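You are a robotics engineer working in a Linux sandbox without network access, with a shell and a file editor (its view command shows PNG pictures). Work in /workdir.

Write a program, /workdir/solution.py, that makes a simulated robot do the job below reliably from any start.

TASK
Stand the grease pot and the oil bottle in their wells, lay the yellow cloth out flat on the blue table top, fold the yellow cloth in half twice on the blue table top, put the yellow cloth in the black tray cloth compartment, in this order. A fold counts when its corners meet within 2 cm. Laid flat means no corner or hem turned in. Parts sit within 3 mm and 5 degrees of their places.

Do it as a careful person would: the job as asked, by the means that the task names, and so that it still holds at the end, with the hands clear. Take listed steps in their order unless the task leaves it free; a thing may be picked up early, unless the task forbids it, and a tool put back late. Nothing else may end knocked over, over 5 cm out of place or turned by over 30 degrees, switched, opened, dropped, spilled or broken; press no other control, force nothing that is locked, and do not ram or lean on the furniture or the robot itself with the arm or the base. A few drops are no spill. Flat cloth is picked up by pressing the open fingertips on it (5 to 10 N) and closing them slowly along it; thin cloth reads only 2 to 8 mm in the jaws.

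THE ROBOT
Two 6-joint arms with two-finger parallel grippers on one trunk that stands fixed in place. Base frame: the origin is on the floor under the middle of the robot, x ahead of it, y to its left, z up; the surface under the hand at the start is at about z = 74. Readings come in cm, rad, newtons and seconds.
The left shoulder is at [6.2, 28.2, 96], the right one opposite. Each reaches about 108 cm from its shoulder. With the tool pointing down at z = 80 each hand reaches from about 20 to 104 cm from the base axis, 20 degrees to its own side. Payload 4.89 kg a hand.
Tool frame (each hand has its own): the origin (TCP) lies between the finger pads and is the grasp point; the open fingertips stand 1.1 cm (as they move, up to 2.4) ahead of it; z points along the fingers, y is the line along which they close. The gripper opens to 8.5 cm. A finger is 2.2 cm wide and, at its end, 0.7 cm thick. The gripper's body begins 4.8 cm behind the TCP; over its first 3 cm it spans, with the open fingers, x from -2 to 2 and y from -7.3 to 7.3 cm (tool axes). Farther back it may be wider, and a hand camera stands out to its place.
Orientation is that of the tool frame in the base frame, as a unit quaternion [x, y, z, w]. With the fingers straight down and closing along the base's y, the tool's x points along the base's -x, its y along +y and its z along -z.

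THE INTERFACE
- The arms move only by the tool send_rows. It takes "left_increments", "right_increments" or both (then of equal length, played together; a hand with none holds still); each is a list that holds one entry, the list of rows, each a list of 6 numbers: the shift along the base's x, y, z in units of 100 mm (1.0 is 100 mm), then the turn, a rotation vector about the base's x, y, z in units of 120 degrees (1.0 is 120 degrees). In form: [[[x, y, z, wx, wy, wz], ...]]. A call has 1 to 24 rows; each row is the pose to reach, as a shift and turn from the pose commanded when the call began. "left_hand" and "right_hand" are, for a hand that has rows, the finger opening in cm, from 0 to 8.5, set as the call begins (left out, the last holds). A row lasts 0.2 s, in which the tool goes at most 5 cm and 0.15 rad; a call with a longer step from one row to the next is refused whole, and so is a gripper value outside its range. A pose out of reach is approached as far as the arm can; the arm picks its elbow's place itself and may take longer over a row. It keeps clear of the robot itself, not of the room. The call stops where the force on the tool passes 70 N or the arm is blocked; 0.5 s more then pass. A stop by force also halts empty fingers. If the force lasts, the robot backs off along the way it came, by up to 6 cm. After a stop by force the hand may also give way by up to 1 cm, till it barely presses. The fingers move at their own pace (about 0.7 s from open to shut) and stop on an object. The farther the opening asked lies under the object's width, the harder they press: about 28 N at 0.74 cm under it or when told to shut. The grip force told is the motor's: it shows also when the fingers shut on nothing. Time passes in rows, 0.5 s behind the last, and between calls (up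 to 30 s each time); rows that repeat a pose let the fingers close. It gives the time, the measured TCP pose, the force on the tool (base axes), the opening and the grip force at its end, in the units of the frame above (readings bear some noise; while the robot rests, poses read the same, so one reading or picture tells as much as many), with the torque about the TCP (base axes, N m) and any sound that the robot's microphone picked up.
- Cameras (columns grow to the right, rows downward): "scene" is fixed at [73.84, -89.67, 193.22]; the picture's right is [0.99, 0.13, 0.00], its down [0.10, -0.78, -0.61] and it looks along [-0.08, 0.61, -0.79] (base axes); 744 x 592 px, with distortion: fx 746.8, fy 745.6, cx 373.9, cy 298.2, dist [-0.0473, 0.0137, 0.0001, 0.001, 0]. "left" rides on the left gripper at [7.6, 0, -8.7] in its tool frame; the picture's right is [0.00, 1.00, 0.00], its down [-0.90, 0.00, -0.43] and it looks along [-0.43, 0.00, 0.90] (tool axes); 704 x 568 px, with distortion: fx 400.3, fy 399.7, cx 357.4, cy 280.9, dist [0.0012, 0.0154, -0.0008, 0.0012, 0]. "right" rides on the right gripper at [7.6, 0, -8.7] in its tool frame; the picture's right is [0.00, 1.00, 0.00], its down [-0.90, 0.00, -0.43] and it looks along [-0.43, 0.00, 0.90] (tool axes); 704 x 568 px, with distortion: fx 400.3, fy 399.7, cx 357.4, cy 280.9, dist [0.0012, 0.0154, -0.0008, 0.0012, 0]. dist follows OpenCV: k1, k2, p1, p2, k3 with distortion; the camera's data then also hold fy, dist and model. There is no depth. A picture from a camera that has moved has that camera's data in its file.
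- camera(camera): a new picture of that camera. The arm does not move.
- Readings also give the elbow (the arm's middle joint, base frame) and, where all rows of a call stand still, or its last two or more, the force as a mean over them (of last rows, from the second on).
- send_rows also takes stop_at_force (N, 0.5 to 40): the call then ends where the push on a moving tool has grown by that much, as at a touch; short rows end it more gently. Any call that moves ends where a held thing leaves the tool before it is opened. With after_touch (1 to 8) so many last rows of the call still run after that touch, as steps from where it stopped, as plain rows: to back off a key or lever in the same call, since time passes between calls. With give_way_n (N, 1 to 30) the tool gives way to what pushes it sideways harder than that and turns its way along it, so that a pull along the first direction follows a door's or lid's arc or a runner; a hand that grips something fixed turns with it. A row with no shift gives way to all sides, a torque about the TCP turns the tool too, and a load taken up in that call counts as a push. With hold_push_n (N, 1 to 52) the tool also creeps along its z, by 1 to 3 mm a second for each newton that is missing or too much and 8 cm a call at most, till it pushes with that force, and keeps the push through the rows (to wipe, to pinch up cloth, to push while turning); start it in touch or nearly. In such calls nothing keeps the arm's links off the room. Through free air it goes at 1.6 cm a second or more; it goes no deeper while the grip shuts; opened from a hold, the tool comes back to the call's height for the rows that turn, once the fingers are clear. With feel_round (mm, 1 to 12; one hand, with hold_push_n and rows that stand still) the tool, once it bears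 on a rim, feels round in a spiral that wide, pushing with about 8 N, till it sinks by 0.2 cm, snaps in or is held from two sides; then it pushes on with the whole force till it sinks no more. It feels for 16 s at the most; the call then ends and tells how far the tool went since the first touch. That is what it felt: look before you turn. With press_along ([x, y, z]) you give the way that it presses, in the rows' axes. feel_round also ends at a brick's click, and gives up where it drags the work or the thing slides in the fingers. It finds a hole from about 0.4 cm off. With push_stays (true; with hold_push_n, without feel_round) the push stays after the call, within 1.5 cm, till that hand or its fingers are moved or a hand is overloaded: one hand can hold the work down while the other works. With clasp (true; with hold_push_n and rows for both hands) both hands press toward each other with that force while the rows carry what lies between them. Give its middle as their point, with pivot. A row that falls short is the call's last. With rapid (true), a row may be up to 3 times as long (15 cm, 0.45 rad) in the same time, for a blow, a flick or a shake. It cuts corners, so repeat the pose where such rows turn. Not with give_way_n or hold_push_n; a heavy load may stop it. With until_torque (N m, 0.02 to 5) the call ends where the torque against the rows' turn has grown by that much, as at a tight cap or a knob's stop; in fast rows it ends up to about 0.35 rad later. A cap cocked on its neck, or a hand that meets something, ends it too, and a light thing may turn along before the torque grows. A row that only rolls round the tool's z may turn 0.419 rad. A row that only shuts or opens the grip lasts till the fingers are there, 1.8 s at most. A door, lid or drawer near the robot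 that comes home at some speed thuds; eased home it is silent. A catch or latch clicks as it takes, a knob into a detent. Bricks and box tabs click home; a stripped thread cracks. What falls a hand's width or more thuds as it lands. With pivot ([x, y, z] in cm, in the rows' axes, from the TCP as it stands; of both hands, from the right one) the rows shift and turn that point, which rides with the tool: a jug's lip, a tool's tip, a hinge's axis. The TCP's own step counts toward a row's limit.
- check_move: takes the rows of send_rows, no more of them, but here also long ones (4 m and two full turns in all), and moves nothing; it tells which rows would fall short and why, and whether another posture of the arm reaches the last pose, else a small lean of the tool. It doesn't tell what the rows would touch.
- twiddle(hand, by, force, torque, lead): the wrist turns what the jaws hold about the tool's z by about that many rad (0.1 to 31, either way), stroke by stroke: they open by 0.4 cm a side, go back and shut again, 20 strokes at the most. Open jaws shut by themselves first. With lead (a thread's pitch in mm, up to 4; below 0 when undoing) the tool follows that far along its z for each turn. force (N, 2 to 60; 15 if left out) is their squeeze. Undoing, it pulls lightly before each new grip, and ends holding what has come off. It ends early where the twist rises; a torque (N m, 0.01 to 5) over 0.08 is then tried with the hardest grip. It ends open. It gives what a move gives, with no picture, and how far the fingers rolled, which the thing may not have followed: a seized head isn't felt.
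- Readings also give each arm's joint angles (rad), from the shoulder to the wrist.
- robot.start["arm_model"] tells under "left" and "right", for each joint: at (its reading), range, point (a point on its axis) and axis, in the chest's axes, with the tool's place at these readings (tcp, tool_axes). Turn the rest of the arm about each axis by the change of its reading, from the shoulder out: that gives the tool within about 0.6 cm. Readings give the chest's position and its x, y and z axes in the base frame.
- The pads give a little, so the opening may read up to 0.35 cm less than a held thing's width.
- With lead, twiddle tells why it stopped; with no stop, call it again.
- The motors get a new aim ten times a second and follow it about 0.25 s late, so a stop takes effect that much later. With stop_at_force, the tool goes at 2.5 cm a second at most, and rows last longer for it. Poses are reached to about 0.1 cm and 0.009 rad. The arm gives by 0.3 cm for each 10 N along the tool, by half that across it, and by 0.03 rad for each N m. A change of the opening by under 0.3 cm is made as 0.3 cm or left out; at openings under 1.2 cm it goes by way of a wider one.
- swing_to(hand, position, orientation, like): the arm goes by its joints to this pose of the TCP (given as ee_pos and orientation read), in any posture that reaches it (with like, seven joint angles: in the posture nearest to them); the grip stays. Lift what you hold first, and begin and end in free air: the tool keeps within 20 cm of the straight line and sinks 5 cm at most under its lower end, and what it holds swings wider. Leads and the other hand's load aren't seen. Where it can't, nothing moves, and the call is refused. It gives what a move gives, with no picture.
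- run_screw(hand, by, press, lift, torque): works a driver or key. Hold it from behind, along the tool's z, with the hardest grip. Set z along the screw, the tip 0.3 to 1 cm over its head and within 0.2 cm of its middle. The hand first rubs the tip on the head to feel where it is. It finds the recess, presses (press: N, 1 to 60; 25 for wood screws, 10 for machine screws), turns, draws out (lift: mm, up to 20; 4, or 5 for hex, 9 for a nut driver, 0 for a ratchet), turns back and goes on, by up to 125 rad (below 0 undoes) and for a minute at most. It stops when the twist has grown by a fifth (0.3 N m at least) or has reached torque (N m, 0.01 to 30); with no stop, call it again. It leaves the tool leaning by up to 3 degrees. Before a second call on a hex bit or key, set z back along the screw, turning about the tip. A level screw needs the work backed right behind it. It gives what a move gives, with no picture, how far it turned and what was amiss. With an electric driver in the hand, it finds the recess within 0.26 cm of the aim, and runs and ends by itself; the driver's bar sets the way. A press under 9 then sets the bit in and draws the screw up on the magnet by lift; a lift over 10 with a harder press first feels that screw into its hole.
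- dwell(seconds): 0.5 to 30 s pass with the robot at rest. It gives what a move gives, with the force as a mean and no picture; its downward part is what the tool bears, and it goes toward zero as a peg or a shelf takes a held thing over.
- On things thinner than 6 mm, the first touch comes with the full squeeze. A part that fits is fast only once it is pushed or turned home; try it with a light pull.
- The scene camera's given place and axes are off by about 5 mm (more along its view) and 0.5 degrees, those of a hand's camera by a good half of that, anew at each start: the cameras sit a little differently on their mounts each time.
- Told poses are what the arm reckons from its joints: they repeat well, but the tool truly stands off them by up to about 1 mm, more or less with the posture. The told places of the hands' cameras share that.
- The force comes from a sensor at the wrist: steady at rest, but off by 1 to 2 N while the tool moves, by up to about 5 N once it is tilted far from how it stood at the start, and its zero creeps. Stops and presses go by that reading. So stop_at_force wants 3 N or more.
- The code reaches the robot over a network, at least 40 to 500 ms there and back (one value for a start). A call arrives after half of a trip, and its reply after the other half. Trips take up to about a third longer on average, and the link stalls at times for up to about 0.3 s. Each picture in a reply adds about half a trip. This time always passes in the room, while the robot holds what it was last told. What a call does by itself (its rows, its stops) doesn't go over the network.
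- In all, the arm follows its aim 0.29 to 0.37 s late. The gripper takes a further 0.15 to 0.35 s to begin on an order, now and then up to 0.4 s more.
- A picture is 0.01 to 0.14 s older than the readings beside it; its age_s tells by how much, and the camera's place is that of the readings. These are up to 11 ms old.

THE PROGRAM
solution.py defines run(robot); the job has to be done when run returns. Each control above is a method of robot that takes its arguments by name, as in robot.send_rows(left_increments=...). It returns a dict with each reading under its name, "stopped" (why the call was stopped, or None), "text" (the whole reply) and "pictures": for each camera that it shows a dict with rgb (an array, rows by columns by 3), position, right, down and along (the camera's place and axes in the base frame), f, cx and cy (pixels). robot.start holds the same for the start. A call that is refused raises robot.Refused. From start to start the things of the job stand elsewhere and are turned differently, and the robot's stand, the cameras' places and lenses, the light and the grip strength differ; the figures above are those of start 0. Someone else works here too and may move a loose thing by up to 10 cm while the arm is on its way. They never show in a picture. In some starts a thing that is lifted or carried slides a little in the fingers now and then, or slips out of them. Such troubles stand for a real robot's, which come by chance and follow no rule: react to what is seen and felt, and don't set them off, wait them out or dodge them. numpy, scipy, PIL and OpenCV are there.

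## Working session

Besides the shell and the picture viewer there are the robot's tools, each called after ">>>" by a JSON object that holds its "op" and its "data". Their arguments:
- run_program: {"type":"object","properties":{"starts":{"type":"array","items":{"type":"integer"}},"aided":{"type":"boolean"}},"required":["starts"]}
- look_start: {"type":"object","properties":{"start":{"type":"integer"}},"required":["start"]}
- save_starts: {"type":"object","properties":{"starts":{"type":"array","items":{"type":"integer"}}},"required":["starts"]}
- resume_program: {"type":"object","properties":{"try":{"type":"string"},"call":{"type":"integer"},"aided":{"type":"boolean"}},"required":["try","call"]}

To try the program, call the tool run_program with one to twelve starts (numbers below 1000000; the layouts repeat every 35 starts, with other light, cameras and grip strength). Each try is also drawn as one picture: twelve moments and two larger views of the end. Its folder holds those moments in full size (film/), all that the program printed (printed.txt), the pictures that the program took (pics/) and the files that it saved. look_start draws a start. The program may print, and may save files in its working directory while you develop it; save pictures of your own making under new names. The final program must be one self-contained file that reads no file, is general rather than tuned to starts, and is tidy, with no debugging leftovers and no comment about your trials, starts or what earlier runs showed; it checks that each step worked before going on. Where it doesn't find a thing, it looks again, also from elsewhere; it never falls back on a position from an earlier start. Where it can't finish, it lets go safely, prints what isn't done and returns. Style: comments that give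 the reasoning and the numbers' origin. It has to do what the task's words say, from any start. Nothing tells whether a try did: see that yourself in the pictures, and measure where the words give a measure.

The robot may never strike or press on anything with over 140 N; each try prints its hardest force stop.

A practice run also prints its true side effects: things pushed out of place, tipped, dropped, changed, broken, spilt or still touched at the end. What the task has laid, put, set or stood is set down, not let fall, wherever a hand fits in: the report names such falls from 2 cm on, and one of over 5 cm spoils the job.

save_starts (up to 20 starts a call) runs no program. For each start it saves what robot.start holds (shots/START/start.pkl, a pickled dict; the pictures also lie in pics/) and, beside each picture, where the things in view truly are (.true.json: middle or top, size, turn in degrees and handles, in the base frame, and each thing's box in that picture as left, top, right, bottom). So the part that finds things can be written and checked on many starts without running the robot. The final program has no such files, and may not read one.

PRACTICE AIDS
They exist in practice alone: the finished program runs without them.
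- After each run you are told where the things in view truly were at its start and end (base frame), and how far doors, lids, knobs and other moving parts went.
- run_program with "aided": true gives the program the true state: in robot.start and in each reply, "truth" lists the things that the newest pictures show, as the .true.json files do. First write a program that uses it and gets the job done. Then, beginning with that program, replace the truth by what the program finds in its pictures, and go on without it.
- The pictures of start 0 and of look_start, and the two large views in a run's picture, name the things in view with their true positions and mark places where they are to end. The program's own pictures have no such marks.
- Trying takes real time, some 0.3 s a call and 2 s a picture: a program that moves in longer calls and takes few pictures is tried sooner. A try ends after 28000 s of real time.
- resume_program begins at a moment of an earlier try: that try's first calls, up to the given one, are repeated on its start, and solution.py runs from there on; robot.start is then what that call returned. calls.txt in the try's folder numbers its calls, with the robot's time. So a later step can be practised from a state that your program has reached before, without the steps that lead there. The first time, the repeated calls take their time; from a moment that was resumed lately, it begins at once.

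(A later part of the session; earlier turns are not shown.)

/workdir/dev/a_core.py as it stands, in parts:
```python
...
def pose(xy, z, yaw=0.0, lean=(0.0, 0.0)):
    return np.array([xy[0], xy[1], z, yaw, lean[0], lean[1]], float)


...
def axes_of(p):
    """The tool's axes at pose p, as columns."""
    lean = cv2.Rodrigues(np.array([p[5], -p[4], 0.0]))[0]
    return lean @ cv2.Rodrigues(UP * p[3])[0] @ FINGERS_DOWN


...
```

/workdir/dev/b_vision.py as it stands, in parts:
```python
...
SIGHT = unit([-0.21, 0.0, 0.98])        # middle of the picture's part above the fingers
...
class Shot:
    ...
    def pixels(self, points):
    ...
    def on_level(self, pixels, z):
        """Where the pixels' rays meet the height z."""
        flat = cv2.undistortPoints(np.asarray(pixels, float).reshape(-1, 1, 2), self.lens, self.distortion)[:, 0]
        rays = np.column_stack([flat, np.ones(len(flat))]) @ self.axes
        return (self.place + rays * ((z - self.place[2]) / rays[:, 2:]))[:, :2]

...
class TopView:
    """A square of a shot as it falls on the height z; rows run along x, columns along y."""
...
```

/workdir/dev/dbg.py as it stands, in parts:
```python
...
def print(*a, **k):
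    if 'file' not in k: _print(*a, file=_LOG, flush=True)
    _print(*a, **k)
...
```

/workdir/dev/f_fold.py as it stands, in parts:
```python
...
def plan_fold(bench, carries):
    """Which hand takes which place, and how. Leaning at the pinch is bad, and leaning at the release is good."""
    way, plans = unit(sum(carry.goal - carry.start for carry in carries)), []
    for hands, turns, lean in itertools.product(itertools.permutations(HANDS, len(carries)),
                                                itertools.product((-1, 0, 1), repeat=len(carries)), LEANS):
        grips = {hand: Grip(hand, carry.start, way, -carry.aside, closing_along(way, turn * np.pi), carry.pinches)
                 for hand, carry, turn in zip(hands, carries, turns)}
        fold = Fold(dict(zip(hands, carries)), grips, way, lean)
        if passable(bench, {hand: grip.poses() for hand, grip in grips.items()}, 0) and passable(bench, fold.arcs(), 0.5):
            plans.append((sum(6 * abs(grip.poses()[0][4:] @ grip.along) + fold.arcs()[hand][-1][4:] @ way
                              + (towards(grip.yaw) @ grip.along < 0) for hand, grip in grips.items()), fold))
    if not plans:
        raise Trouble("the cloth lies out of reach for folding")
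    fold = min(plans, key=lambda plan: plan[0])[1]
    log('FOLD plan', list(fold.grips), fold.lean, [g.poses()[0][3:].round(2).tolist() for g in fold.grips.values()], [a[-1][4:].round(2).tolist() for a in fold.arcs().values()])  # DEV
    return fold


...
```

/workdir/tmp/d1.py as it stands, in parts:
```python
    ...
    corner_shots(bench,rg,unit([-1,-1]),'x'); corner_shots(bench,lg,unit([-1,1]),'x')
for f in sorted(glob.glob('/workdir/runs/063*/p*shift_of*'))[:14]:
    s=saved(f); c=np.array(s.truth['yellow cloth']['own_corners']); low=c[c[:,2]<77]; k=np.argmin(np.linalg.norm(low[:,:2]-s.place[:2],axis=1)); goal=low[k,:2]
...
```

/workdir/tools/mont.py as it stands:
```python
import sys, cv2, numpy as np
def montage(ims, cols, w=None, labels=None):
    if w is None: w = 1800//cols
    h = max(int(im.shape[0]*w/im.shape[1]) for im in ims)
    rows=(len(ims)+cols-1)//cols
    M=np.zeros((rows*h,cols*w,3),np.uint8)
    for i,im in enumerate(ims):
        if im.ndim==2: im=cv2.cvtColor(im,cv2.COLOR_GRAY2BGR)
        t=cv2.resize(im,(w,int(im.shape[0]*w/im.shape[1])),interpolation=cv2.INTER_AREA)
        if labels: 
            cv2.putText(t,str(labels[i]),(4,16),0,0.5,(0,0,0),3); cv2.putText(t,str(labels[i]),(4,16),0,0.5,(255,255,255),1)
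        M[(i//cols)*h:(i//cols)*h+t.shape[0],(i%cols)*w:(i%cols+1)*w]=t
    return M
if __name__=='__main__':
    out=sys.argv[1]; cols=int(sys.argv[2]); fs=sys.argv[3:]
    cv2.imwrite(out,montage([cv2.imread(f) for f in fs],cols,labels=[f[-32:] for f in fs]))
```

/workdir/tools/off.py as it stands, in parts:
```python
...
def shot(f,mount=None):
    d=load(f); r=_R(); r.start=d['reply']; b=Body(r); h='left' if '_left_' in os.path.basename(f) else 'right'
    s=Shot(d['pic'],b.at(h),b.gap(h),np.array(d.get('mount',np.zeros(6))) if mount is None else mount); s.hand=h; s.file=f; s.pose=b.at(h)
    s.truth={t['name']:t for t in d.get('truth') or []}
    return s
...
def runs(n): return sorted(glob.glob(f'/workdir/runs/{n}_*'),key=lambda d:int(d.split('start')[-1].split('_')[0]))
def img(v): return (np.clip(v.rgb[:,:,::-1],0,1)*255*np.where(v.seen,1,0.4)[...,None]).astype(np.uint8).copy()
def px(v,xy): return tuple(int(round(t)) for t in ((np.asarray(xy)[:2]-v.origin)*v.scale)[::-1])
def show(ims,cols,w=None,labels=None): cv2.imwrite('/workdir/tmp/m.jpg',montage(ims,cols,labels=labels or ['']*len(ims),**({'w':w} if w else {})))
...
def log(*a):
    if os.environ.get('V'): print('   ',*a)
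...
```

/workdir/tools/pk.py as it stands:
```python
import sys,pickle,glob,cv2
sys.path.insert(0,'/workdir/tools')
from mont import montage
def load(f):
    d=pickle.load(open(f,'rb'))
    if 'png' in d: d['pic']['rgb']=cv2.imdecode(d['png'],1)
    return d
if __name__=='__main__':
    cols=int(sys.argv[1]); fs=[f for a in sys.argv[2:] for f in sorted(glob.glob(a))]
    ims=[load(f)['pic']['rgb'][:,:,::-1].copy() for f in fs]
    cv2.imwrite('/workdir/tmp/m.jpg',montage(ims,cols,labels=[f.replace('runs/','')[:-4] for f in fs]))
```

```bash
cd /workdir; cat dev/c_bench.py; cat tools/off.py tools/pick.py tools/sum.sh tools/ed.py
```

```text
# ---------------------------------------------------------------------------
# The bench: the blue top, the tray on it, and how the cameras truly sit.
# The tray's measures were taken from top views; x runs from its wells to its
# cloth compartment, and the origin is the middle of its CLOTH label.
# ---------------------------------------------------------------------------

TOP_SIZE = np.array([69.0, 72.4])
TRAY_FLOOR, TRAY_RIM = TABLE_Z + 0.4, TABLE_Z + 3.0
TRAY_LOW, TRAY_HIGH = np.array([-17.7, -10.75]), np.array([11.3, 10.75])
COMPARTMENT = np.array([21.6, 20.6])
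TRAY_AIM = (-7.2, 3.8)  # where a camera looks to see the labels


class Label(NamedTuple):
    place: tuple
    length: float
    width: float


CLOTH_LABEL = Label((0.0, 0.0), 7.05, 2.05)
GREASE_LABEL = Label((-14.35, 7.62), 4.45, 1.5)
OIL_LABEL = Label((-14.33, -8.26), 2.95, 1.6)


class Tray:
    def __init__(self, origin, turn):
        self.origin, self.turn = origin, turn
        self.axes = np.array([towards(turn), left_of(towards(turn))])

    @classmethod
    def from_labels(cls, places, middles):
        """The second label, next to the wells, gives the place; both give the turn."""
        turn = wrap(heading(middles[1] - middles[0]) - heading(places[1] - places[0]))
        return cls(middles[1] - cls(np.zeros(2), turn).point(places[1]), turn)

    def point(self, xy):
        return self.origin + np.asarray(xy) @ self.axes

    def local(self, xy):
        return (np.asarray(xy) - self.origin) @ self.axes.T

    def outside(self, xy):
        """How far outside the tray the points xy lie."""
        return np.max(np.maximum(TRAY_LOW - self.local(xy), self.local(xy) - TRAY_HIGH), axis=-1)

    def inside(self, xy):
        """How far inside the cloth compartment they lie."""
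        return np.min(COMPARTMENT / 2 - np.abs(self.local(xy)), axis=-1)


def labels_in(shot, near, size=44):
    """Two labels that the shot shows in full: their places on the tray and their middles. None without two."""
    view = TopView(shot, near, size, TRAY_FLOOR, 16)
    ground = cv2.morphologyEx(cv2.blur(view.light, (5, 5)), cv2.MORPH_OPEN, np.ones((53, 53), np.uint8))
    slips = [slip for contrast in (1.6, 2.2)  # glare on the tray passes the first
             for slip in view.patches(view.seen & (view.colour < 0.3) & (view.light > contrast * ground), 3, join=0.3)]

    def like(label):
        """Till the camera's seat is known, lengths may be off by 4 in 100."""
        return [slip for slip in slips if slip.whole and abs(slip.width - label.width) < 0.25
                and abs(slip.length - label.length) < 0.15 + 0.04 * label.length]

    for labels in ((CLOTH_LABEL, GREASE_LABEL), (OIL_LABEL, GREASE_LABEL), (CLOTH_LABEL, OIL_LABEL)):
        places = np.array([label.place for label in labels])
        for pair in itertools.product(*map(like, labels)):
            middles = np.array([slip.box.mean(0) for slip in pair])
            along = Tray.from_labels(places, middles).axes[0]
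            crosswise = all(np.ptp(slip.box @ along) < slip.width + 0.5 for slip in pair)
            if crosswise and abs(dist(*middles) / dist(*places) - 1) < 0.06:
                return places, middles
    return None


def fit_mounts(sightings):
    """Each camera's true seat, the tray, and the worst misfit, from labels seen from several sides.

    A seat is off by about 0.25 cm and 0.005 rad (robot data); an arm by 0.05 cm.
    """
    pixels = [shot.pixels(np.column_stack([middles, [TRAY_FLOOR] * 2])) for _, shot, (_, middles) in sightings]
    usual = np.tile([0.25, 0.25, 0.45, 0.005, 0.005, 0.005], 2)

    def unpack(guess):
        return dict(zip(HANDS, (guess[:12] * usual).reshape(2, 6))), Tray(guess[12:14], guess[14])

    def misfit(guess):
        (mounts, tray), errors = unpack(guess), [guess[:12]]
        for (hand, shot, (places, _)), seen in zip(sightings, pixels):
            shot.remount(mounts[hand])
            errors.append((shot.on_level(seen, TRAY_FLOOR) - tray.point(places)).ravel() / 0.05)
        return np.concatenate(errors)

    first = Tray.from_labels(*sightings[0][2])
    best = least_squares(misfit, np.r_[np.zeros(12), first.origin, first.turn], loss="soft_l1").x
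    return *unpack(best), np.abs(misfit(best)[12:]).max() * 0.05


def blue_top_in(shots):
    """The blue top's least and greatest x and y, and the middle of the tray on it; None if not all is seen."""
    views = [TopView(shot, (70, -10), 130, TABLE_Z, 4) for shot in shots]
    blue_votes = 0
    for view in views:
        # Against the top's own colourfulness, since a camera's cast can tint greys blue.
        bluish, chroma = view.hued(185, 230, 0.1), view.colour * view.light
        blue_votes = blue_votes + (bluish & (chroma > (0.35 * np.percentile(chroma[bluish], 80) if bluish.any() else 1)))
    voters = np.sum([view.seen for view in views], axis=0)
    blue = blue_votes > voters / 2.5
    tops = view.patches(cv2.morphologyEx(blue.astype(np.uint8), cv2.MORPH_OPEN, np.ones((11, 11), np.uint8)), 1500)
    if not tops:
        return None
    low, high = tops[0].outline.min(0), tops[0].outline.max(0)
    if np.abs(high - low - TOP_SIZE).max() > 3:
        return None
    cloth = np.any([view.yellow() & (view.light > 0.4) for view in views], axis=0)
    rest = (voters > 0) & view.within(low, high) & ~blue & ~cloth
    trays = view.patches(cv2.morphologyEx(rest.astype(np.uint8), cv2.MORPH_OPEN, disc(10)), 300)
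    return (low, high, trays[0].middle) if trays else None


# Out of the other arm's way and of its camera's sight.
PARK = {hand: pose((35, 52 * SIDE[hand]), TABLE_Z + 38, 0.3 * SIDE[hand]) for hand in HANDS}
TRAVEL_Z = TABLE_Z + 12  # over the tallest thing on the top, the bottle in its well


def other(hand):
    return HANDS[hand == "left"]


class Bench:
    """What the robot knows of the room, and the moves through free air that depend on it."""

    def __init__(self, body):
        self.body = body
        self.mounts = {hand: np.zeros(6) for hand in HANDS}
        self.low = self.high = self.tray = None
        self.posts = {}  # upright things by name: (xy, radius, top)

    def room(self, hand, p, gap=None, but=None):
        """The least gap between an arm at pose p and the room; with gap, its fingers count too."""
        balls = Arm(hand, p).balls()
        least = min(np.min(self.high[0] - balls[:, 0] - balls[:, 3]), np.min(balls[:, 2] - balls[:, 3] - TABLE_Z))
        if gap is not None:
            balls = np.vstack([balls, fingers_at(p, gap)])
        blocks = [(np.linalg.norm(balls[:, :2] - xy, axis=1) - radius, top)
                  for name, (xy, radius, top) in self.posts.items() if name != but]
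        walls = np.maximum(self.tray.outside(balls[:, :2]), self.tray.inside(balls[:, :2]))
        for aside, top in blocks + [(walls, TRAY_RIM)]:
            least = min(least, np.min(np.hypot(np.maximum(aside, 0), np.maximum(balls[:, 2] - top, 0)) - balls[:, 3]))
        return float(least)

    def ways_to(self, goals):
        """Each hand's poses up, across and down to its goal, and the least gap between the arms on the way."""
        ways = {}
        for hand in HANDS:
            now = self.body.at(hand)
            ends = [raised(p, max(TRAVEL_Z - p[2], 0)) for p in (now, goals.get(hand, now))]
            across = [within_reach(hand, p) for p in between(*ends, 8)[:-1]]
            ways[hand] = [ends[0], *across, ends[1], goals[hand]] if hand in goals else [now] * 10
        return {hand: ways[hand] for hand in goals}, min(map(clearance, ways["left"], ways["right"]))

    def travel(self, goals, jaws=None):
        """Takes empty hands to their goals. Where the arms would meet, they first go aside."""
        if self.ways_to(goals)[1] < 1.5:
            for hand in sorted(HANDS, key=lambda hand: hand in goals):
                if hand not in goals or self.ways_to(goals)[1] < 1.5:
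                    self.body.follow(self.ways_to({hand: PARK[hand]})[0])
        if not self.body.follow(self.ways_to(goals)[0], jaws=jaws) and not self.body.move(goals, 2, jaws):
            raise Trouble("an arm is held up on its way")

    def shoot(self, hand):
        return Shot(self.body.picture(hand), self.body.at(hand), self.body.gap(hand), self.mounts[hand])

    def look(self, hand, xy, height, yaw=0.0, slant=(0.0, 0.0)):
        self.travel({hand: viewpoint(hand, xy, height, yaw, slant), other(hand): PARK[other(hand)]}, {hand: OPEN})
        return self.shoot(hand)

    def nearer(self, xy):
        return min(HANDS, key=lambda hand: dist(xy, ARM_FOOT[:2] * [1, SIDE[hand]]))

    def survey(self):
        """Finds the blue top from high up, with more views till all of it is seen; gives the tray's rough middle."""
        shots = []
        for x, spread in ((39, 26), (60, 24), (34, 38), (72, 36)):
            self.travel({hand: viewpoint(hand, (x, spread * SIDE[hand] - 6), 62) for hand in HANDS}, dict.fromkeys(HANDS, OPEN))
            shots += [self.shoot(hand) for hand in HANDS]
            found = blue_top_in(shots)
            if found:
                self.low, self.high, tray_middle = found
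                return tray_middle
        raise Trouble("the blue top with the tray is not to be seen")

    def calibrate(self):
        """Fits the cameras' seats to the tray's labels, seen from several sides and heights."""
        for _ in range(3):
            near, sightings = self.survey(), []
            for hand in HANDS:
                bearing = Arm(hand, pose(near, TRAVEL_Z)).bearing
                for turn, height in ((-1.9, 34), (-0.8, 46), (0.0, 30), (0.9, 42), (1.9, 32)):
                    shot = self.look(hand, near, height, bearing + turn)
                    labels = labels_in(shot, near)
                    if labels is not None:
                        near = Tray.from_labels(*labels).point(TRAY_AIM)
                        sightings.append((hand, shot, labels))
            if all(sum(seen[0] == hand for seen in sightings) >= 3 for hand in HANDS):
                mounts, tray, worst = fit_mounts(sightings)
                log('CALIB', len(sightings), tray.origin.round(2), round(tray.turn, 3), round(worst, 2), self.low.round(1), self.high.round(1))  # DEV
                if worst < 0.25:  # else the tray was moved meanwhile
                    self.mounts, self.tray = mounts, tray
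                    return
        raise Trouble("the tray's labels are not to be made out")

    def find_tray(self, hand, yaw=0.0):
        """Measures the tray anew, since it stands loose; gives the shot."""
        near = self.tray.point(TRAY_AIM)
        for height, turn in ((30, 0), (42, 0), (48, 1.0), (48, -1.0)):
            shot = self.look(hand, near, height, turn or yaw)
            labels = labels_in(shot, near)
            if labels is not None:
                self.tray = Tray.from_labels(*labels)
                return shot
            if height == 42:
                near = self.survey()
        raise Trouble("the tray's labels are not to be made out")
"offline: the program's parts, and saved pictures as Shots"
import sys,glob,pickle,os
sys.path.insert(0,'/workdir/tools')
from pk import load
from mont import montage
for _f in ('a_core','b_vision','c_bench','d_parts','e_cloth','f_fold'):
    if os.path.exists(f'/workdir/dev/{_f}.py'): exec(compile(open(f'/workdir/dev/{_f}.py').read(),_f,'exec'))
np.set_printoptions(precision=2,suppress=True,linewidth=200)
class _R: pass
def shot(f,mount=None):
    d=load(f); r=_R(); r.start=d['reply']; b=Body(r); h='left' if '_left_' in os.path.basename(f) else 'right'
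    s=Shot(d['pic'],b.at(h),b.gap(h),np.array(d.get('mount',np.zeros(6))) if mount is None else mount); s.hand=h; s.file=f; s.pose=b.at(h)
    s.truth={t['name']:t for t in d.get('truth') or []}
    return s
def shots(g): return [shot(f) for f in sorted(glob.glob(g))]
def runs(n): return sorted(glob.glob(f'/workdir/runs/{n}_*'),key=lambda d:int(d.split('start')[-1].split('_')[0]))
def img(v): return (np.clip(v.rgb[:,:,::-1],0,1)*255*np.where(v.seen,1,0.4)[...,None]).astype(np.uint8).copy()
def px(v,xy): return tuple(int(round(t)) for t in ((np.asarray(xy)[:2]-v.origin)*v.scale)[::-1])
def show(ims,cols,w=None,labels=None): cv2.imwrite('/workdir/tmp/m.jpg',montage(ims,cols,labels=labels or ['']*len(ims),**({'w':w} if w else {})))
TRUTH={}; DEV={}
def log(*a):
    if os.environ.get('V'): print('   ',*a)
def own_offsets(*a): return ''
def nearest_own(x): return None
def cloth_truth(): return None
def bench_of(f):
    d=load(f); b=Bench(None); b.low,b.high=d['bench']['low'],d['bench']['high']; t=d['bench']['tray']; b.tray=t and Tray(t['origin'],t['turn']); return b
"pick.py COLS WIDTH run_start:call,call... : top views of these pictures (env SIZE, RAW), with the true corners"
exec(open('/workdir/tools/off.py').read())
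cols,w=int(sys.argv[1]),int(sys.argv[2]); ims=[];lab=[]
for a in sys.argv[3:]:
    a,_,ns=a.partition(':')
    for n in ns.split(','):
        f=glob.glob(f'/workdir/runs/{a}/p{int(n):03d}_*.pkl')[0]
        s=shot(f); t=s.truth.get('yellow cloth')
        c=np.array(t['own_corners']) if t else np.zeros((0,3)); size=float(os.environ.get('SIZE',46))
        if os.environ.get('RAW') or not t:
            im=s.rgb[:,:,::-1].copy(); P=lambda q:tuple(int(round(v)) for v in s.pixels(q))
        else:
            v=TopView(s,t['centre'][:2],size,74.3,w/size); im=img(v); P=lambda q:px(v,s.on_level(s.pixels(q),74.3)[0])
        for k,q in enumerate(c):
            cv2.circle(im,P(q),2,(0,0,255),1); cv2.putText(im,f'{k}',P(q+[-0.3,0.3,0]),0,0.35,(0,0,200),1)
        ims.append(im); lab.append(a.split('start')[-1]+' '+os.path.basename(f)[:5])
show(ims,cols,w=w,labels=lab)
#!/bin/bash
# sum.sh RUN [EXTRA PATTERN]: the fold stages of a run
for d in /workdir/runs/$1_*; do echo "== $(basename $d)"; awk -v x="${2:-^NONE}" '/^   #/{n=$1} /^VAR|^FOLD1|^STACK|^Attempt|^Stopped|^Not done|^The job|Error/||$0~x{if($0!~/pressed/)print n, $0} /^FLAT DONE/{print n, $0}' $d/log.txt | sed -E 's/\([0-3], \[/[/g; s/\]\)/]/g; s/\.0\b//g; s/, /,/g; s/  */ /g; s/-0\b([^.])/0\1/g; s/STACK |FOLD1 |T-B //g; s/Pinch//' | cut -c1-130; done
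D='/workdir/dev/'
def sub(p, pairs):
    p=D+p; s=open(p).read()
    for a,b in pairs:
        assert s.count(a)==1,(p,a,s.count(a))
        s=s.replace(a,b)
    open(p,'w').write(s)
def cut(p,start,end,new):
    p=D+p; s=open(p).read(); a=s.index(start); b=len(s) if end is None else s.index(end,a)
    open(p,'w').write(s[:a]+new+s[b:])
```

```bash
cd /workdir; cat > tmp/c1.py <<'E'
exec(open('/workdir/tools/off.py').read())
ims=[];lab=[]
tags=sys.argv[1].split(',')
for d in runs('064'):
    for tag in tags:
      for f in sorted(glob.glob(d+f'/p*corner-{tag}.pkl')):
        s=shot(f); t=s.truth.get('yellow cloth')
        if not t: continue
        c=np.array(t['own_corners'])
        # corner nearest to the camera axis
        tgt=s.on_level(s.pixels(s.place+20*axes_of(s.pose)@SIGHT),74.3)[0]
        k=np.argmin(np.linalg.norm(c[:,:2]-tgt,axis=1)); m=c[np.linalg.norm(c[:,:2]-c[k,:2],axis=1)<6].mean(0)
        v=TopView(s,m[:2],9,74.3,30); im=img(v); P=lambda q:px(v,s.on_level(s.pixels(q),74.3)[0])
        for k,q in enumerate(c):
            cv2.circle(im,P(q),2,(0,0,255),1); cv2.putText(im,f'{k}',P(q+[-0.1,0.1,0]),0,0.35,(0,0,200),1)
        ims.append(im); lab.append(d.split('start')[-1]+' '+tag)
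show(ims,int(sys.argv[2]),w=270,labels=lab)
E
python3 tmp/c1.py two0-0,two0-9,two1-0,two1-9 8; tools/sum.sh 064
```

```text
== 064_start700
#63 VAR (gap=3.5,outside=0.7,lean=0.08,slide=1.5) 0.5
== 064_start702
#64 VAR (gap=3.2,outside=0.6,lean=0.08,slide=0.7) 0.5
== 064_start703
#78 VAR (gap=3.5,outside=0.7,lean=0.08,slide=1.5) 0.535
#216 FLAT DONE
#234 carried2 [ 0.2 -0.5 0.6] [0.6 0.1 0.1] z [0.8 1.4]
#264 smoothed2 [-0.1 -0.4 0.2] [ 0.4 0. -0.1] z [0.9 0.9]
#290 carried4 3d 3 xy 3 [[-0.8,0.1,0.9],[1.7,-0.9,1],[0.5,0.7,1.6],[-1.2,0,0.8]]
#300 smoothed4 3d 3 xy 3 [[-1,0.5,0.9],[1.5,-0.6,0.5],[0.6,-0.2,0.3],[-1.2,0.4,0.8]]
#320 down 3d 2.5 xy 2.5 [[-0.7,0.4,1.3],[1.2,-0.6,1.3],[0.4,-0.1,1.1],[-1.1,0.3,1.1]]
#324 drawn 3d 2.4 xy 2.4 [[-0.7,0.4,1.3],[1.2,-0.7,1.3],[0.4,-0.1,1],[-1,0.2,1.1]]
== 064_start704
#76 VAR (gap=3.2,outside=0.6,lean=0.08,slide=0.7) 0.535
#233 FLAT DONE
#251 carried2 [ 1.2 -0.5 1.6] [ 0.7 -0.2 1.4] z [0. 0.4]
#281 smoothed2 [ 0.2 -0.4 1.5] [-0.3 0. 0.9] z [0. 0.2]
#307 carried4 3d 1.7 xy 1.1 [[-0.4,-0.3,0.3],[0.2,0.1,0.4],[0.2,0.6,1.5],[0,-0.3,0.1]]
#317 smoothed4 3d 1.7 xy 0.9 [[-0.4,-0.2,0.3],[0.2,0.1,0.4],[0.1,0.6,1.5],[0.1,-0.4,0.1]]
#337 down 3d 2.2 xy 2 [[-0.3,-0.4,1],[0.4,-0.1,1],[-0.2,1.2,1.7],[0.2,-0.8,0.8]]
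#341 drawn 3d 2.3 xy 2 [[-0.2,-0.4,0.9],[0.4,-0.1,1],[-0.2,1.2,1.7],[0.1,-0.8,0.7]]
== 064_start711
#94 VAR (gap=3.5,outside=0.7,lean=0.08,slide=1.5) 0.5
#356 FLAT DONE
#374 carried2 [ 3.3 -0.1 0.1] [3.4 0.2 0.1] z [0.8 0.8]
#404 smoothed2 [-0.2 -0.6 1.1] [2.1 0. 0.9] z [0.8 0.6]
#430 carried4 3d 2.6 xy 1.9 [[0.3,-0.6,1.7],[0.3,0.3,0.8],[0.3,1,1.8],[-0.8,-0.6,0]]
#440 smoothed4 3d 2.5 xy 1.9 [[0.3,-0.6,1.8],[0.3,0.3,0.8],[0.2,1,1.7],[-0.8,-0.6,0]]
== 064_start735
#75 VAR (gap=3.2,outside=0.6,lean=0.08,slide=0.7) 0.5
#158 FLAT DONE
#176 carried2 [ 1.5 -0.4 0.2] [0.2 0.7 0.4] z [0.1 0.5]
#206 smoothed2 [ 1.7 -0.3 0. ] [-0.5 1. 0.1] z [0.2 0.3]
#232 carried4 3d 1.9 xy 1.7 [[-0.3,0.3,0.2],[0.8,-0.1,0.9],[-0.8,0.5,1.3],[0.3,-0.7,0.3]]
#242 smoothed4 3d 1.9 xy 1.8 [[-0.2,0.2,0.2],[0.8,-0.1,0.8],[-0.9,0.6,1.1],[0.4,-0.8,0.3]]
#262 down 3d 1.8 xy 1.8 [[0,-0.1,0.8],[0.8,0,1.2],[-0.9,0.5,1.2],[0.2,-0.6,0.8]]
#266 drawn 3d 1.8 xy 1.8 [[-0.1,0,0.8],[0.8,0,1.2],[-0.9,0.5,1.1],[0.1,-0.5,0.8]]
== 064_start737
#76 VAR (gap=3.5,outside=0.7,lean=0.08,slide=1.5) 0.535
== 064_start738
#154 VAR (gap=3.2,outside=0.6,lean=0.08,slide=0.7) 0.535
#252 FLAT DONE
#270 carried2 [-0.3 -0.2 0.5] [ 0.5 0.4 -0.2] z [1.4 0.7]
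#288 smoothed2 [ 0.2 -0.2 0. ] [ 0.8 0.2 -0.3] z [1. 0.6]
#314 carried4 3d 17.9 xy 17.9 [[1,-4.2,0.3],[1.1,-4,0.9],[-2.4,13,0],[0.1,-4.7,0.5]]
#324 smoothed4 3d 17.6 xy 17.6 [[0.9,-4.2,0.3],[1.2,-4.2,0.8],[-2.3,12.9,0],[0.1,-4.5,0.3]]
#344 down 3d 12.4 xy 12.2 [[2.3,-1.8,3],[2.8,-1.9,3.2],[-6.7,5.8,0.9],[1.5,-2.1,3.7]]
#348 drawn 3d 12.5 xy 12.3 [[2.4,-1.7,2.9],[2.9,-1.9,3.1],[-6.7,5.8,0.9],[1.5,-2,3.6]]
== 064_start739
#64 VAR (gap=3.5,outside=0.7,lean=0.08,slide=1.5) 0.5
#241 FLAT DONE
#259 carried2 [2.7 0.2 1.2] [2.1 1.4 2.4] z [0.7 0. ]
#277 smoothed2 [1.2 0.3 0.5] [1.2 1.3 1.5] z [0.8 0. ]
#303 carried4 3d 2.4 xy 2.1 [[0.1,0.4,0.7],[0.7,-0.2,0.8],[0,0.8,1.2],[-0.8,-1.1,0]]
#313 smoothed4 3d 2.3 xy 2.1 [[0.1,0.3,0.5],[0.7,-0.2,0.6],[-0.1,0.9,1],[-0.7,-1.1,0]]
#333 down 3d 2.9 xy 2.8 [[0.3,0.2,1.1],[0.7,0,1],[-0.2,1.3,1.1],[-0.8,-1.4,0.4]]
#337 drawn 3d 2.7 xy 2.6 [[0.3,0.2,1.1],[0.7,0,1],[-0.2,1.2,1.1],[-0.7,-1.4,0.4]]
== 064_start746
#63 VAR (gap=3.2,outside=0.6,lean=0.08,slide=0.7) 0.5
#274 FLAT DONE
#292 carried2 [ 1.8 0.2 -0.7] [1. 0.5 1.7] z [0.9 0. ]
#310 smoothed2 [ 1.9 0.4 -0.7] [0.2 0.5 1.3] z [0.9 0. ]
#336 carried4 3d 2.6 xy 2.6 [[-0.2,-0.2,1.1],[1.5,-0.3,1],[-0.8,0.9,1.3],[-0.3,-0.6,0]]
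#346 smoothed4 3d 2.4 xy 2.4 [[-0.3,-0.2,0.8],[1.4,-0.1,0.8],[-0.8,0.9,0.9],[-0.3,-0.5,0]]
== 064_start772
#64 VAR (gap=3.5,outside=0.7,lean=0.08,slide=1.5) 0.535
#290 FLAT DONE
#290 Stopped: the cloth lies out of reach for folding.
#292 Not done: lay the cloth out flat; fold the cloth twice; put the cloth in its compartment.
== 064_start781
#75 VAR (gap=3.2,outside=0.6,lean=0.08,slide=0.7) 0.535
#264 FLAT DONE
#282 carried2 [ 0.6 -0.3 0.9] [0. 0.1 0.7] z [0.8 0.2]
#300 smoothed2 [ 0.1 -0.2 0.5] [0. 0. 0.5] z [0.8 0.2]
#326 carried4 3d 1.5 xy 1.2 [[-0.2,-0.3,0.5],[0,0.1,0.7],[0.1,0.8,0.9],[-0.1,-0.4,0]]
#336 smoothed4 3d 1.1 xy 0.9 [[-0.1,-0.3,0.5],[0.1,0.1,0.6],[0,0.6,0.7],[0,-0.3,0]]
#356 down 3d 1.4 xy 1.2 [[0,-0.5,0.8],[0,0.3,1.1],[-0.1,0.7,1.1],[0,-0.5,0.4]]
#360 drawn 3d 1.5 xy 1.3 [[0,-0.5,0.8],[0,0.3,1.1],[-0.1,0.8,1.1],[0,-0.5,0.4]]
```

View /workdir/tmp/m.jpg

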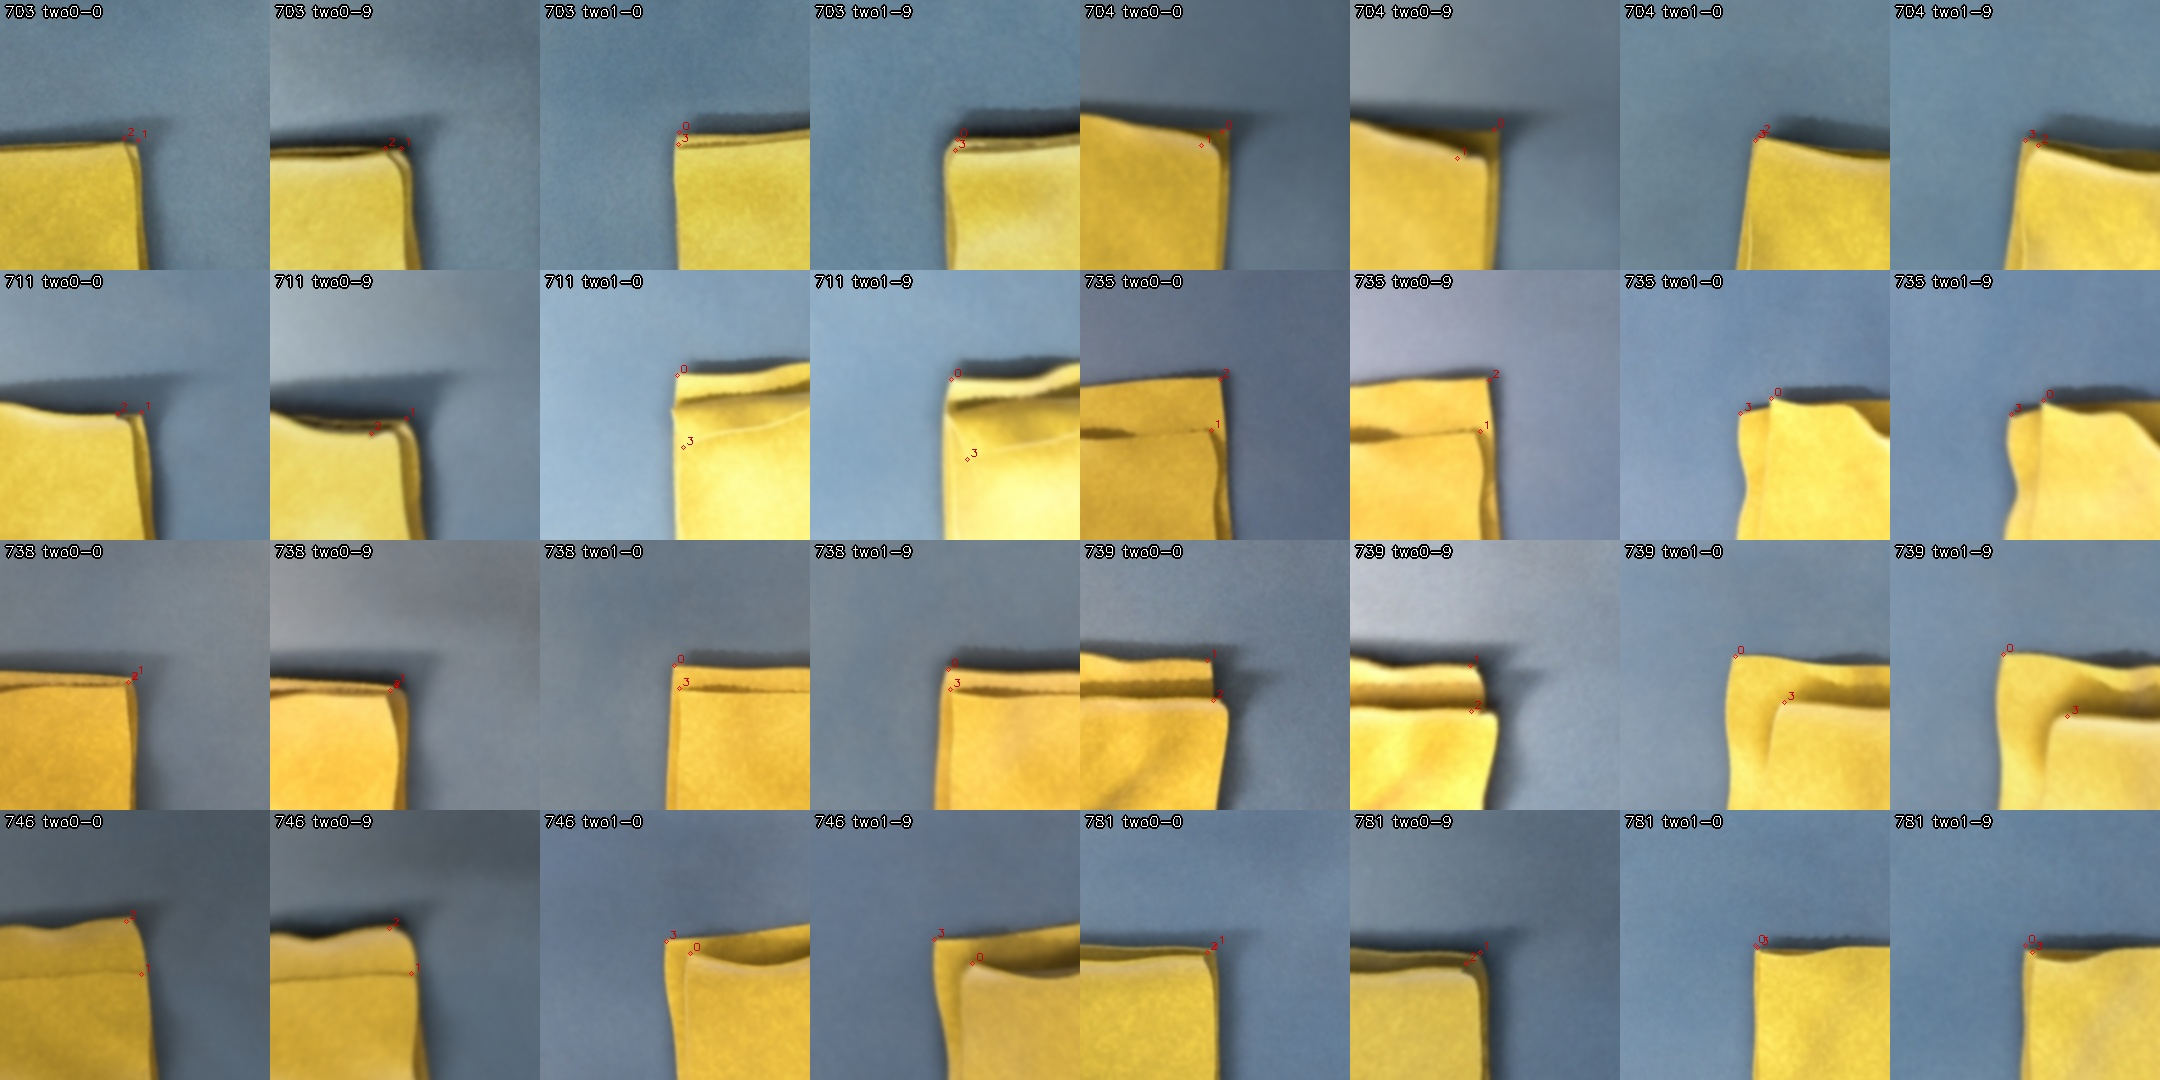

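```bash
cd /workdir; python3 tmp/c1.py four-0,four-9,tray-0,tray-9 8
```

```text
(no output)
```

View /workdir/tmp/m.jpg

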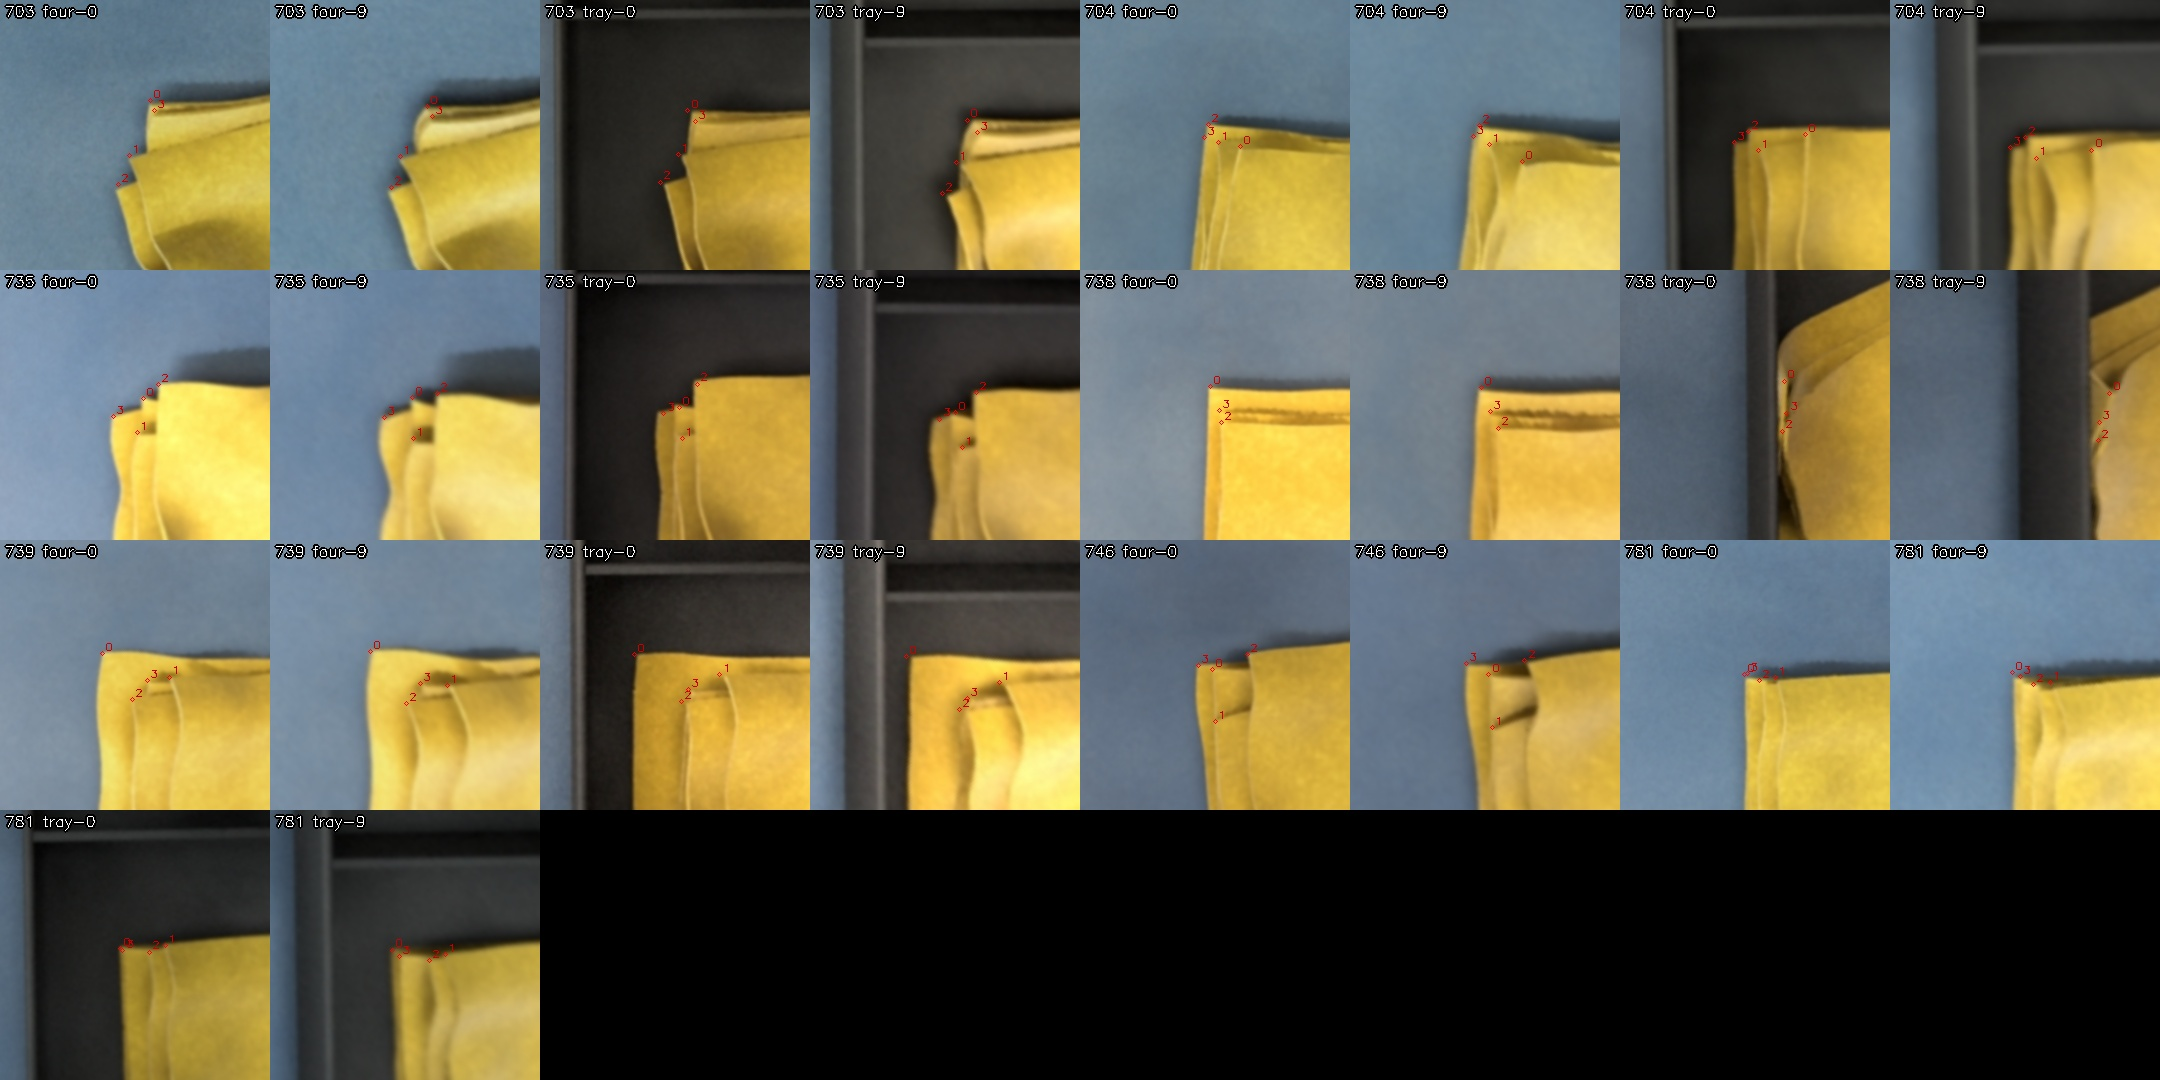

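```bash
cd /workdir; cat > tmp/f1.py <<'E'
exec(open('/workdir/tools/off.py').read())
import re
for run in sys.argv[1:]:
  for d in runs(run):
    L=open(d+'/log.txt').read().split('\n')
    idx=[i for i,l in enumerate(L) if l.startswith('FLAT DONE')]
    if not idx: continue
    i=idx[0]; seg=[]
    for l in L[i:]:
        seg.append(l)
        if l.startswith('FOLD1 smoothed2'): break
    else: continue
    pin=[l for l in seg if l.startswith('PINCH')]; sh=[l for l in seg if l.startswith('SHIFT')]; he=[l for l in seg if l.startswith('HELD')]
    f1=[l for l in seg if l.startswith('FOLD1')]
    pics=[int(l.split()[0][1:]) for l in seg if 'PIC' in l and 'shift_of' in l]
    print('==',d.split('/')[-1], ' '.join(re.sub(r'Pinch|\(2.6, 0.0, 0.0, 0.0\), ','',p[6:]) for p in pin), [l for l in seg if l.startswith('FOLD plan')][0][10:34])
    for n,s_ in zip(pics,sh):
        s=shot(glob.glob(f'{d}/p{n:03d}_*')[0]); t=s.truth.get('yellow cloth')
        if not t: continue
        c=np.array(t['own_corners']); k=np.argmin(np.linalg.norm(c-s.pose[:3],axis=1)+ 3*(c[:,2]<76))
        rel=(c[k]-s.pose[:3])@axes_of(s.pose); 
        w=axes_of(s.pose); rel[1]*=np.sign(w[0,1]); 
        print('    ',n,s.hand[0],'T in tool(x,+X,z)',rel.round(1),s_[6:])
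    print('    ',' | '.join(x[6:].split(' z')[0] for x in f1))
E
python3 tmp/f1.py 063 064
```

```text
== 063_start700 [('l', (0.32, 8.4), 0.21, 4.2), ('r', (0.28, 9.2), 0.28, 8.6)] ['left', 'right'] 0.4 [[
     232 l T in tool(x,+X,z) [ 1.1 -0.  -1.1] left [-0.4   0.03] True
     233 r T in tool(x,+X,z) [1.3 0.1 0. ] right [-0.7   0.38] True
     carried2 T-B [ 0.3 -0.2  0.3] [1.3 0.3 1. ] | smoothed2 T-B [ 0.2 -0.2  0.1] [0.2 0.3 0.4]
== 063_start702 [('l', (0.21, 42.3), 0.21, 41.4), ('r', (0.21, 41.5), 0.21, 41.8)] ['left', 'right'] 0.4 [[
     240 l T in tool(x,+X,z) [ 2.5 -1.  -1.4] left [-1.27  0.64] True
     241 r T in tool(x,+X,z) [ 3.1 -0.1 -1.7] right [-1.12 -0.03] True
     carried2 T-B [ 0.3 -1.2  0.2] [0.1 1.9 0.1] | smoothed2 T-B [-0.2 -0.9  0.1] [ 0.5  1.1 -0.1]
== 063_start703 [('l', (0.23, 21.7), 0.23, 21.6), ('r', (0.23, 22.0), 0.23, 21.9)] ['left', 'right'] 0.2 [[
     298 l T in tool(x,+X,z) [ 3.8  1.5 -0.2] left [-0.67  0.09] True
     299 r T in tool(x,+X,z) [ 3.7  1.8 -0.2] right [-0.74  0.29] True
     carried2 T-B [-0.1 -0.4  0.8] [-0.7  0.4  1. ] | smoothed2 T-B [-0.2 -0.2  0.5] [-1.   0.5  0.9]
== 063_start736 [('l', (0.25, 38.7), 0.25, 38.7), ('r', (0.21, 39.2), 0.21, 38.6)] ['left', 'right'] 0.2 [[
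     300 l T in tool(x,+X,z) [ 4.   0.7 -0.4] left [-1.06  0.04] True
     301 r T in tool(x,+X,z) [ 3.5  1.8 -0.3] right [-0.64 -0.03] True
     carried2 T-B [ 0.5 -0.5  1.5] [-0.6  0.4  0.9] | smoothed2 T-B [ 0.4 -0.5  1.1] [-0.2  0.2  0.3]
== 063_start737 [('l', (0.32, 1.9), 0.24, 24.7), ('r', (0.28, 5.8), 0.28, 5.1)] ['left', 'right'] 0.2 [[
     230 l T in tool(x,+X,z) [ 1.2 -0.   0.1] left [-0.35  0.11] True
     231 r T in tool(x,+X,z) [ 1.1  0.  -0.1] right [-0.84  0.09] True
     carried2 T-B [0.4 0.  1.5] [1.2 0.2 0.7] | smoothed2 T-B [-0.3  0.2  0.8] [0.2 0.2 0.5]
== 063_start738 [('l', (0.33, 2.4), 0.21, 21.5), ('r', (0.48, 1.8), 0.12, 21.6)] ['left', 'right'] 0.2 [[
     193 l T in tool(x,+X,z) [ 0.7 -0.   0.2] left [-0.78  0.43] True
     194 r T in tool(x,+X,z) [-1.  -0.  -0.2] right [-0.82 -0.02] True
     carried2 T-B [ 0.6 -0.4 -0.4] [ 1.4  2.3 -0.6] | smoothed2 T-B [ 0.  -1.1  0.1] [ 1.5  2.1 -0.1]
== 063_start739 [('l', (0.2, 40.8), 0.2, 40.7), ('r', (0.16, 41.1), 0.16, 41.4)] ['left', 'right'] 0.6 [[
     216 l T in tool(x,+X,z) [ 5.   1.5 -0.5] left [-0.69  0.11] True
     217 r T in tool(x,+X,z) [ 3.1 -4.2  1.7] right [-0.76  0.17] False
     carried2 T-B [ 0.  -1.3 -1. ] [ 3.4  4.1 -0.8] | smoothed2 T-B [ 0.1 -1.9 -0.2] [ 0.4  5.6 -0.5]
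== 064_start703 [('l', (0.29, 4.8), 0.29, 4.2), ('r', (0.23, 21.6), 0.23, 21.4)] ['left', 'right'] 0.2 [[
     228 l T in tool(x,+X,z) [ 0.7  0.  -0. ] left [-1.02  0.03]
     229 r T in tool(x,+X,z) [ 1.4 -0.  -0.1] right [-1.2   0.46]
     carried2 T-B [ 0.2 -0.5  0.6] [0.6 0.1 0.1] | smoothed2 T-B [-0.1 -0.4  0.2] [ 0.4  0.  -0.1]
== 064_start704 [('l', (0.21, 43.3), 0.21, 42.8), ('r', (0.23, 18.0), 0.23, 17.9)] ['left', 'right'] 0.2 [[
     245 l T in tool(x,+X,z) [1.1 0.1 0. ] left [-0.92  0.55]
     246 r T in tool(x,+X,z) [1.6 0.  0. ] right [-0.95 -0.2 ]
     carried2 T-B [ 1.2 -0.5  1.6] [ 0.7 -0.2  1.4] | smoothed2 T-B [ 0.2 -0.4  1.5] [-0.3  0.   0.9]
== 064_start711 [('l', (0.21, 34.6), 0.21, 34.8), ('r', (0.23, 34.7), 0.23, 34.9)] ['left', 'right'] 0.2 [[
     368 l T in tool(x,+X,z) [ 1.2  0.1 -0.1] left [-0.46  0.28]
     369 r T in tool(x,+X,z) [ 1.5  0.  -0.1] right [-0.99  0.09]
     carried2 T-B [ 3.3 -0.1  0.1] [3.4 0.2 0.1] | smoothed2 T-B [-0.2 -0.6  1.1] [2.1 0.  0.9]
== 064_start735 [('l', (0.68, 8.3), 0.16, 30.2), ('r', (0.2, 31.0), 0.2, 30.8)] ['left', 'right'] 0.2 [[
     170 l T in tool(x,+X,z) [ 1.1  0.1 -0.4] left [-0.15 -0.58]
     171 r T in tool(x,+X,z) [ 1.2  0.  -1. ] right [-0.46  0.57]
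     carried2 T-B [ 1.5 -0.4  0.2] [0.2 0.7 0.4] | smoothed2 T-B [ 1.7 -0.3  0. ] [-0.5  1.   0.1]
== 064_start738 [('l', (0.09, 21.6), 0.09, 22.1), ('r', (0.21, 8.6), 0.21, 7.5)] ['left', 'right'] 0.2 [[
     264 l T in tool(x,+X,z) [0.7 2.1 1.5] left [-0.56  0.46]
     265 r T in tool(x,+X,z) [ 0.9  0.  -1.1] right [-0.61 -0.2 ]
     carried2 T-B [-0.3 -0.2  0.5] [ 0.5  0.4 -0.2] | smoothed2 T-B [ 0.2 -0.2  0. ] [ 0.8  0.2 -0.3]
== 064_start739 [('l', (0.24, 6.3), 0.24, 5.5), ('r', (0.2, 5.9), 0.2, 4.7)] ['left', 'right'] 0.2 [[
     253 l T in tool(x,+X,z) [0.9 0.1 0.2] left [-1.04  0.24]
     254 r T in tool(x,+X,z) [0.1 0.1 1. ] right [-0.38  0.71]
     carried2 T-B [2.7 0.2 1.2] [2.1 1.4 2.4] | smoothed2 T-B [1.2 0.3 0.5] [1.2 1.3 1.5]
== 064_start746 [('l', (0.1, 27.6), 0.1, 26.8), ('r', (0.24, 27.4), 0.24, 27.9)] ['left', 'right'] 0.2 [[
     286 l T in tool(x,+X,z) [ 1.   0.  -0.1] left [-0.82 -0.17]
     287 r T in tool(x,+X,z) [1.2 0.1 0.1] right [-0.53  0.34]
     carried2 T-B [ 1.8  0.2 -0.7] [1.  0.5 1.7] | smoothed2 T-B [ 1.9  0.4 -0.7] [0.2 0.5 1.3]
== 064_start781 [('l', (0.28, 9.7), 0.24, 9.3), ('r', (0.32, 4.6), 0.17, 38.4)] ['left', 'right'] 0.2 [[
     276 l T in tool(x,+X,z) [ 1.   0.1 -0. ] left [-0.71  0.22]
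     277 r T in tool(x,+X,z) [ 1.2  0.  -0. ] right [-0.91 -0.08]
     carried2 T-B [ 0.6 -0.3  0.9] [0.  0.1 0.7] | smoothed2 T-B [ 0.1 -0.2  0.5] [0.  0.  0.5]
```

```bash
cd /workdir; RAW=1 python3 tools/pick.py 5 400 064_start703:228,229 064_start735:170,171 064_start746:286,287 064_start739:253,254 064_start781:276,277 064_start703:285 064_start735:227 064_start781:321 064_start704:302 064_start746:331
```

```text
(no output)
```

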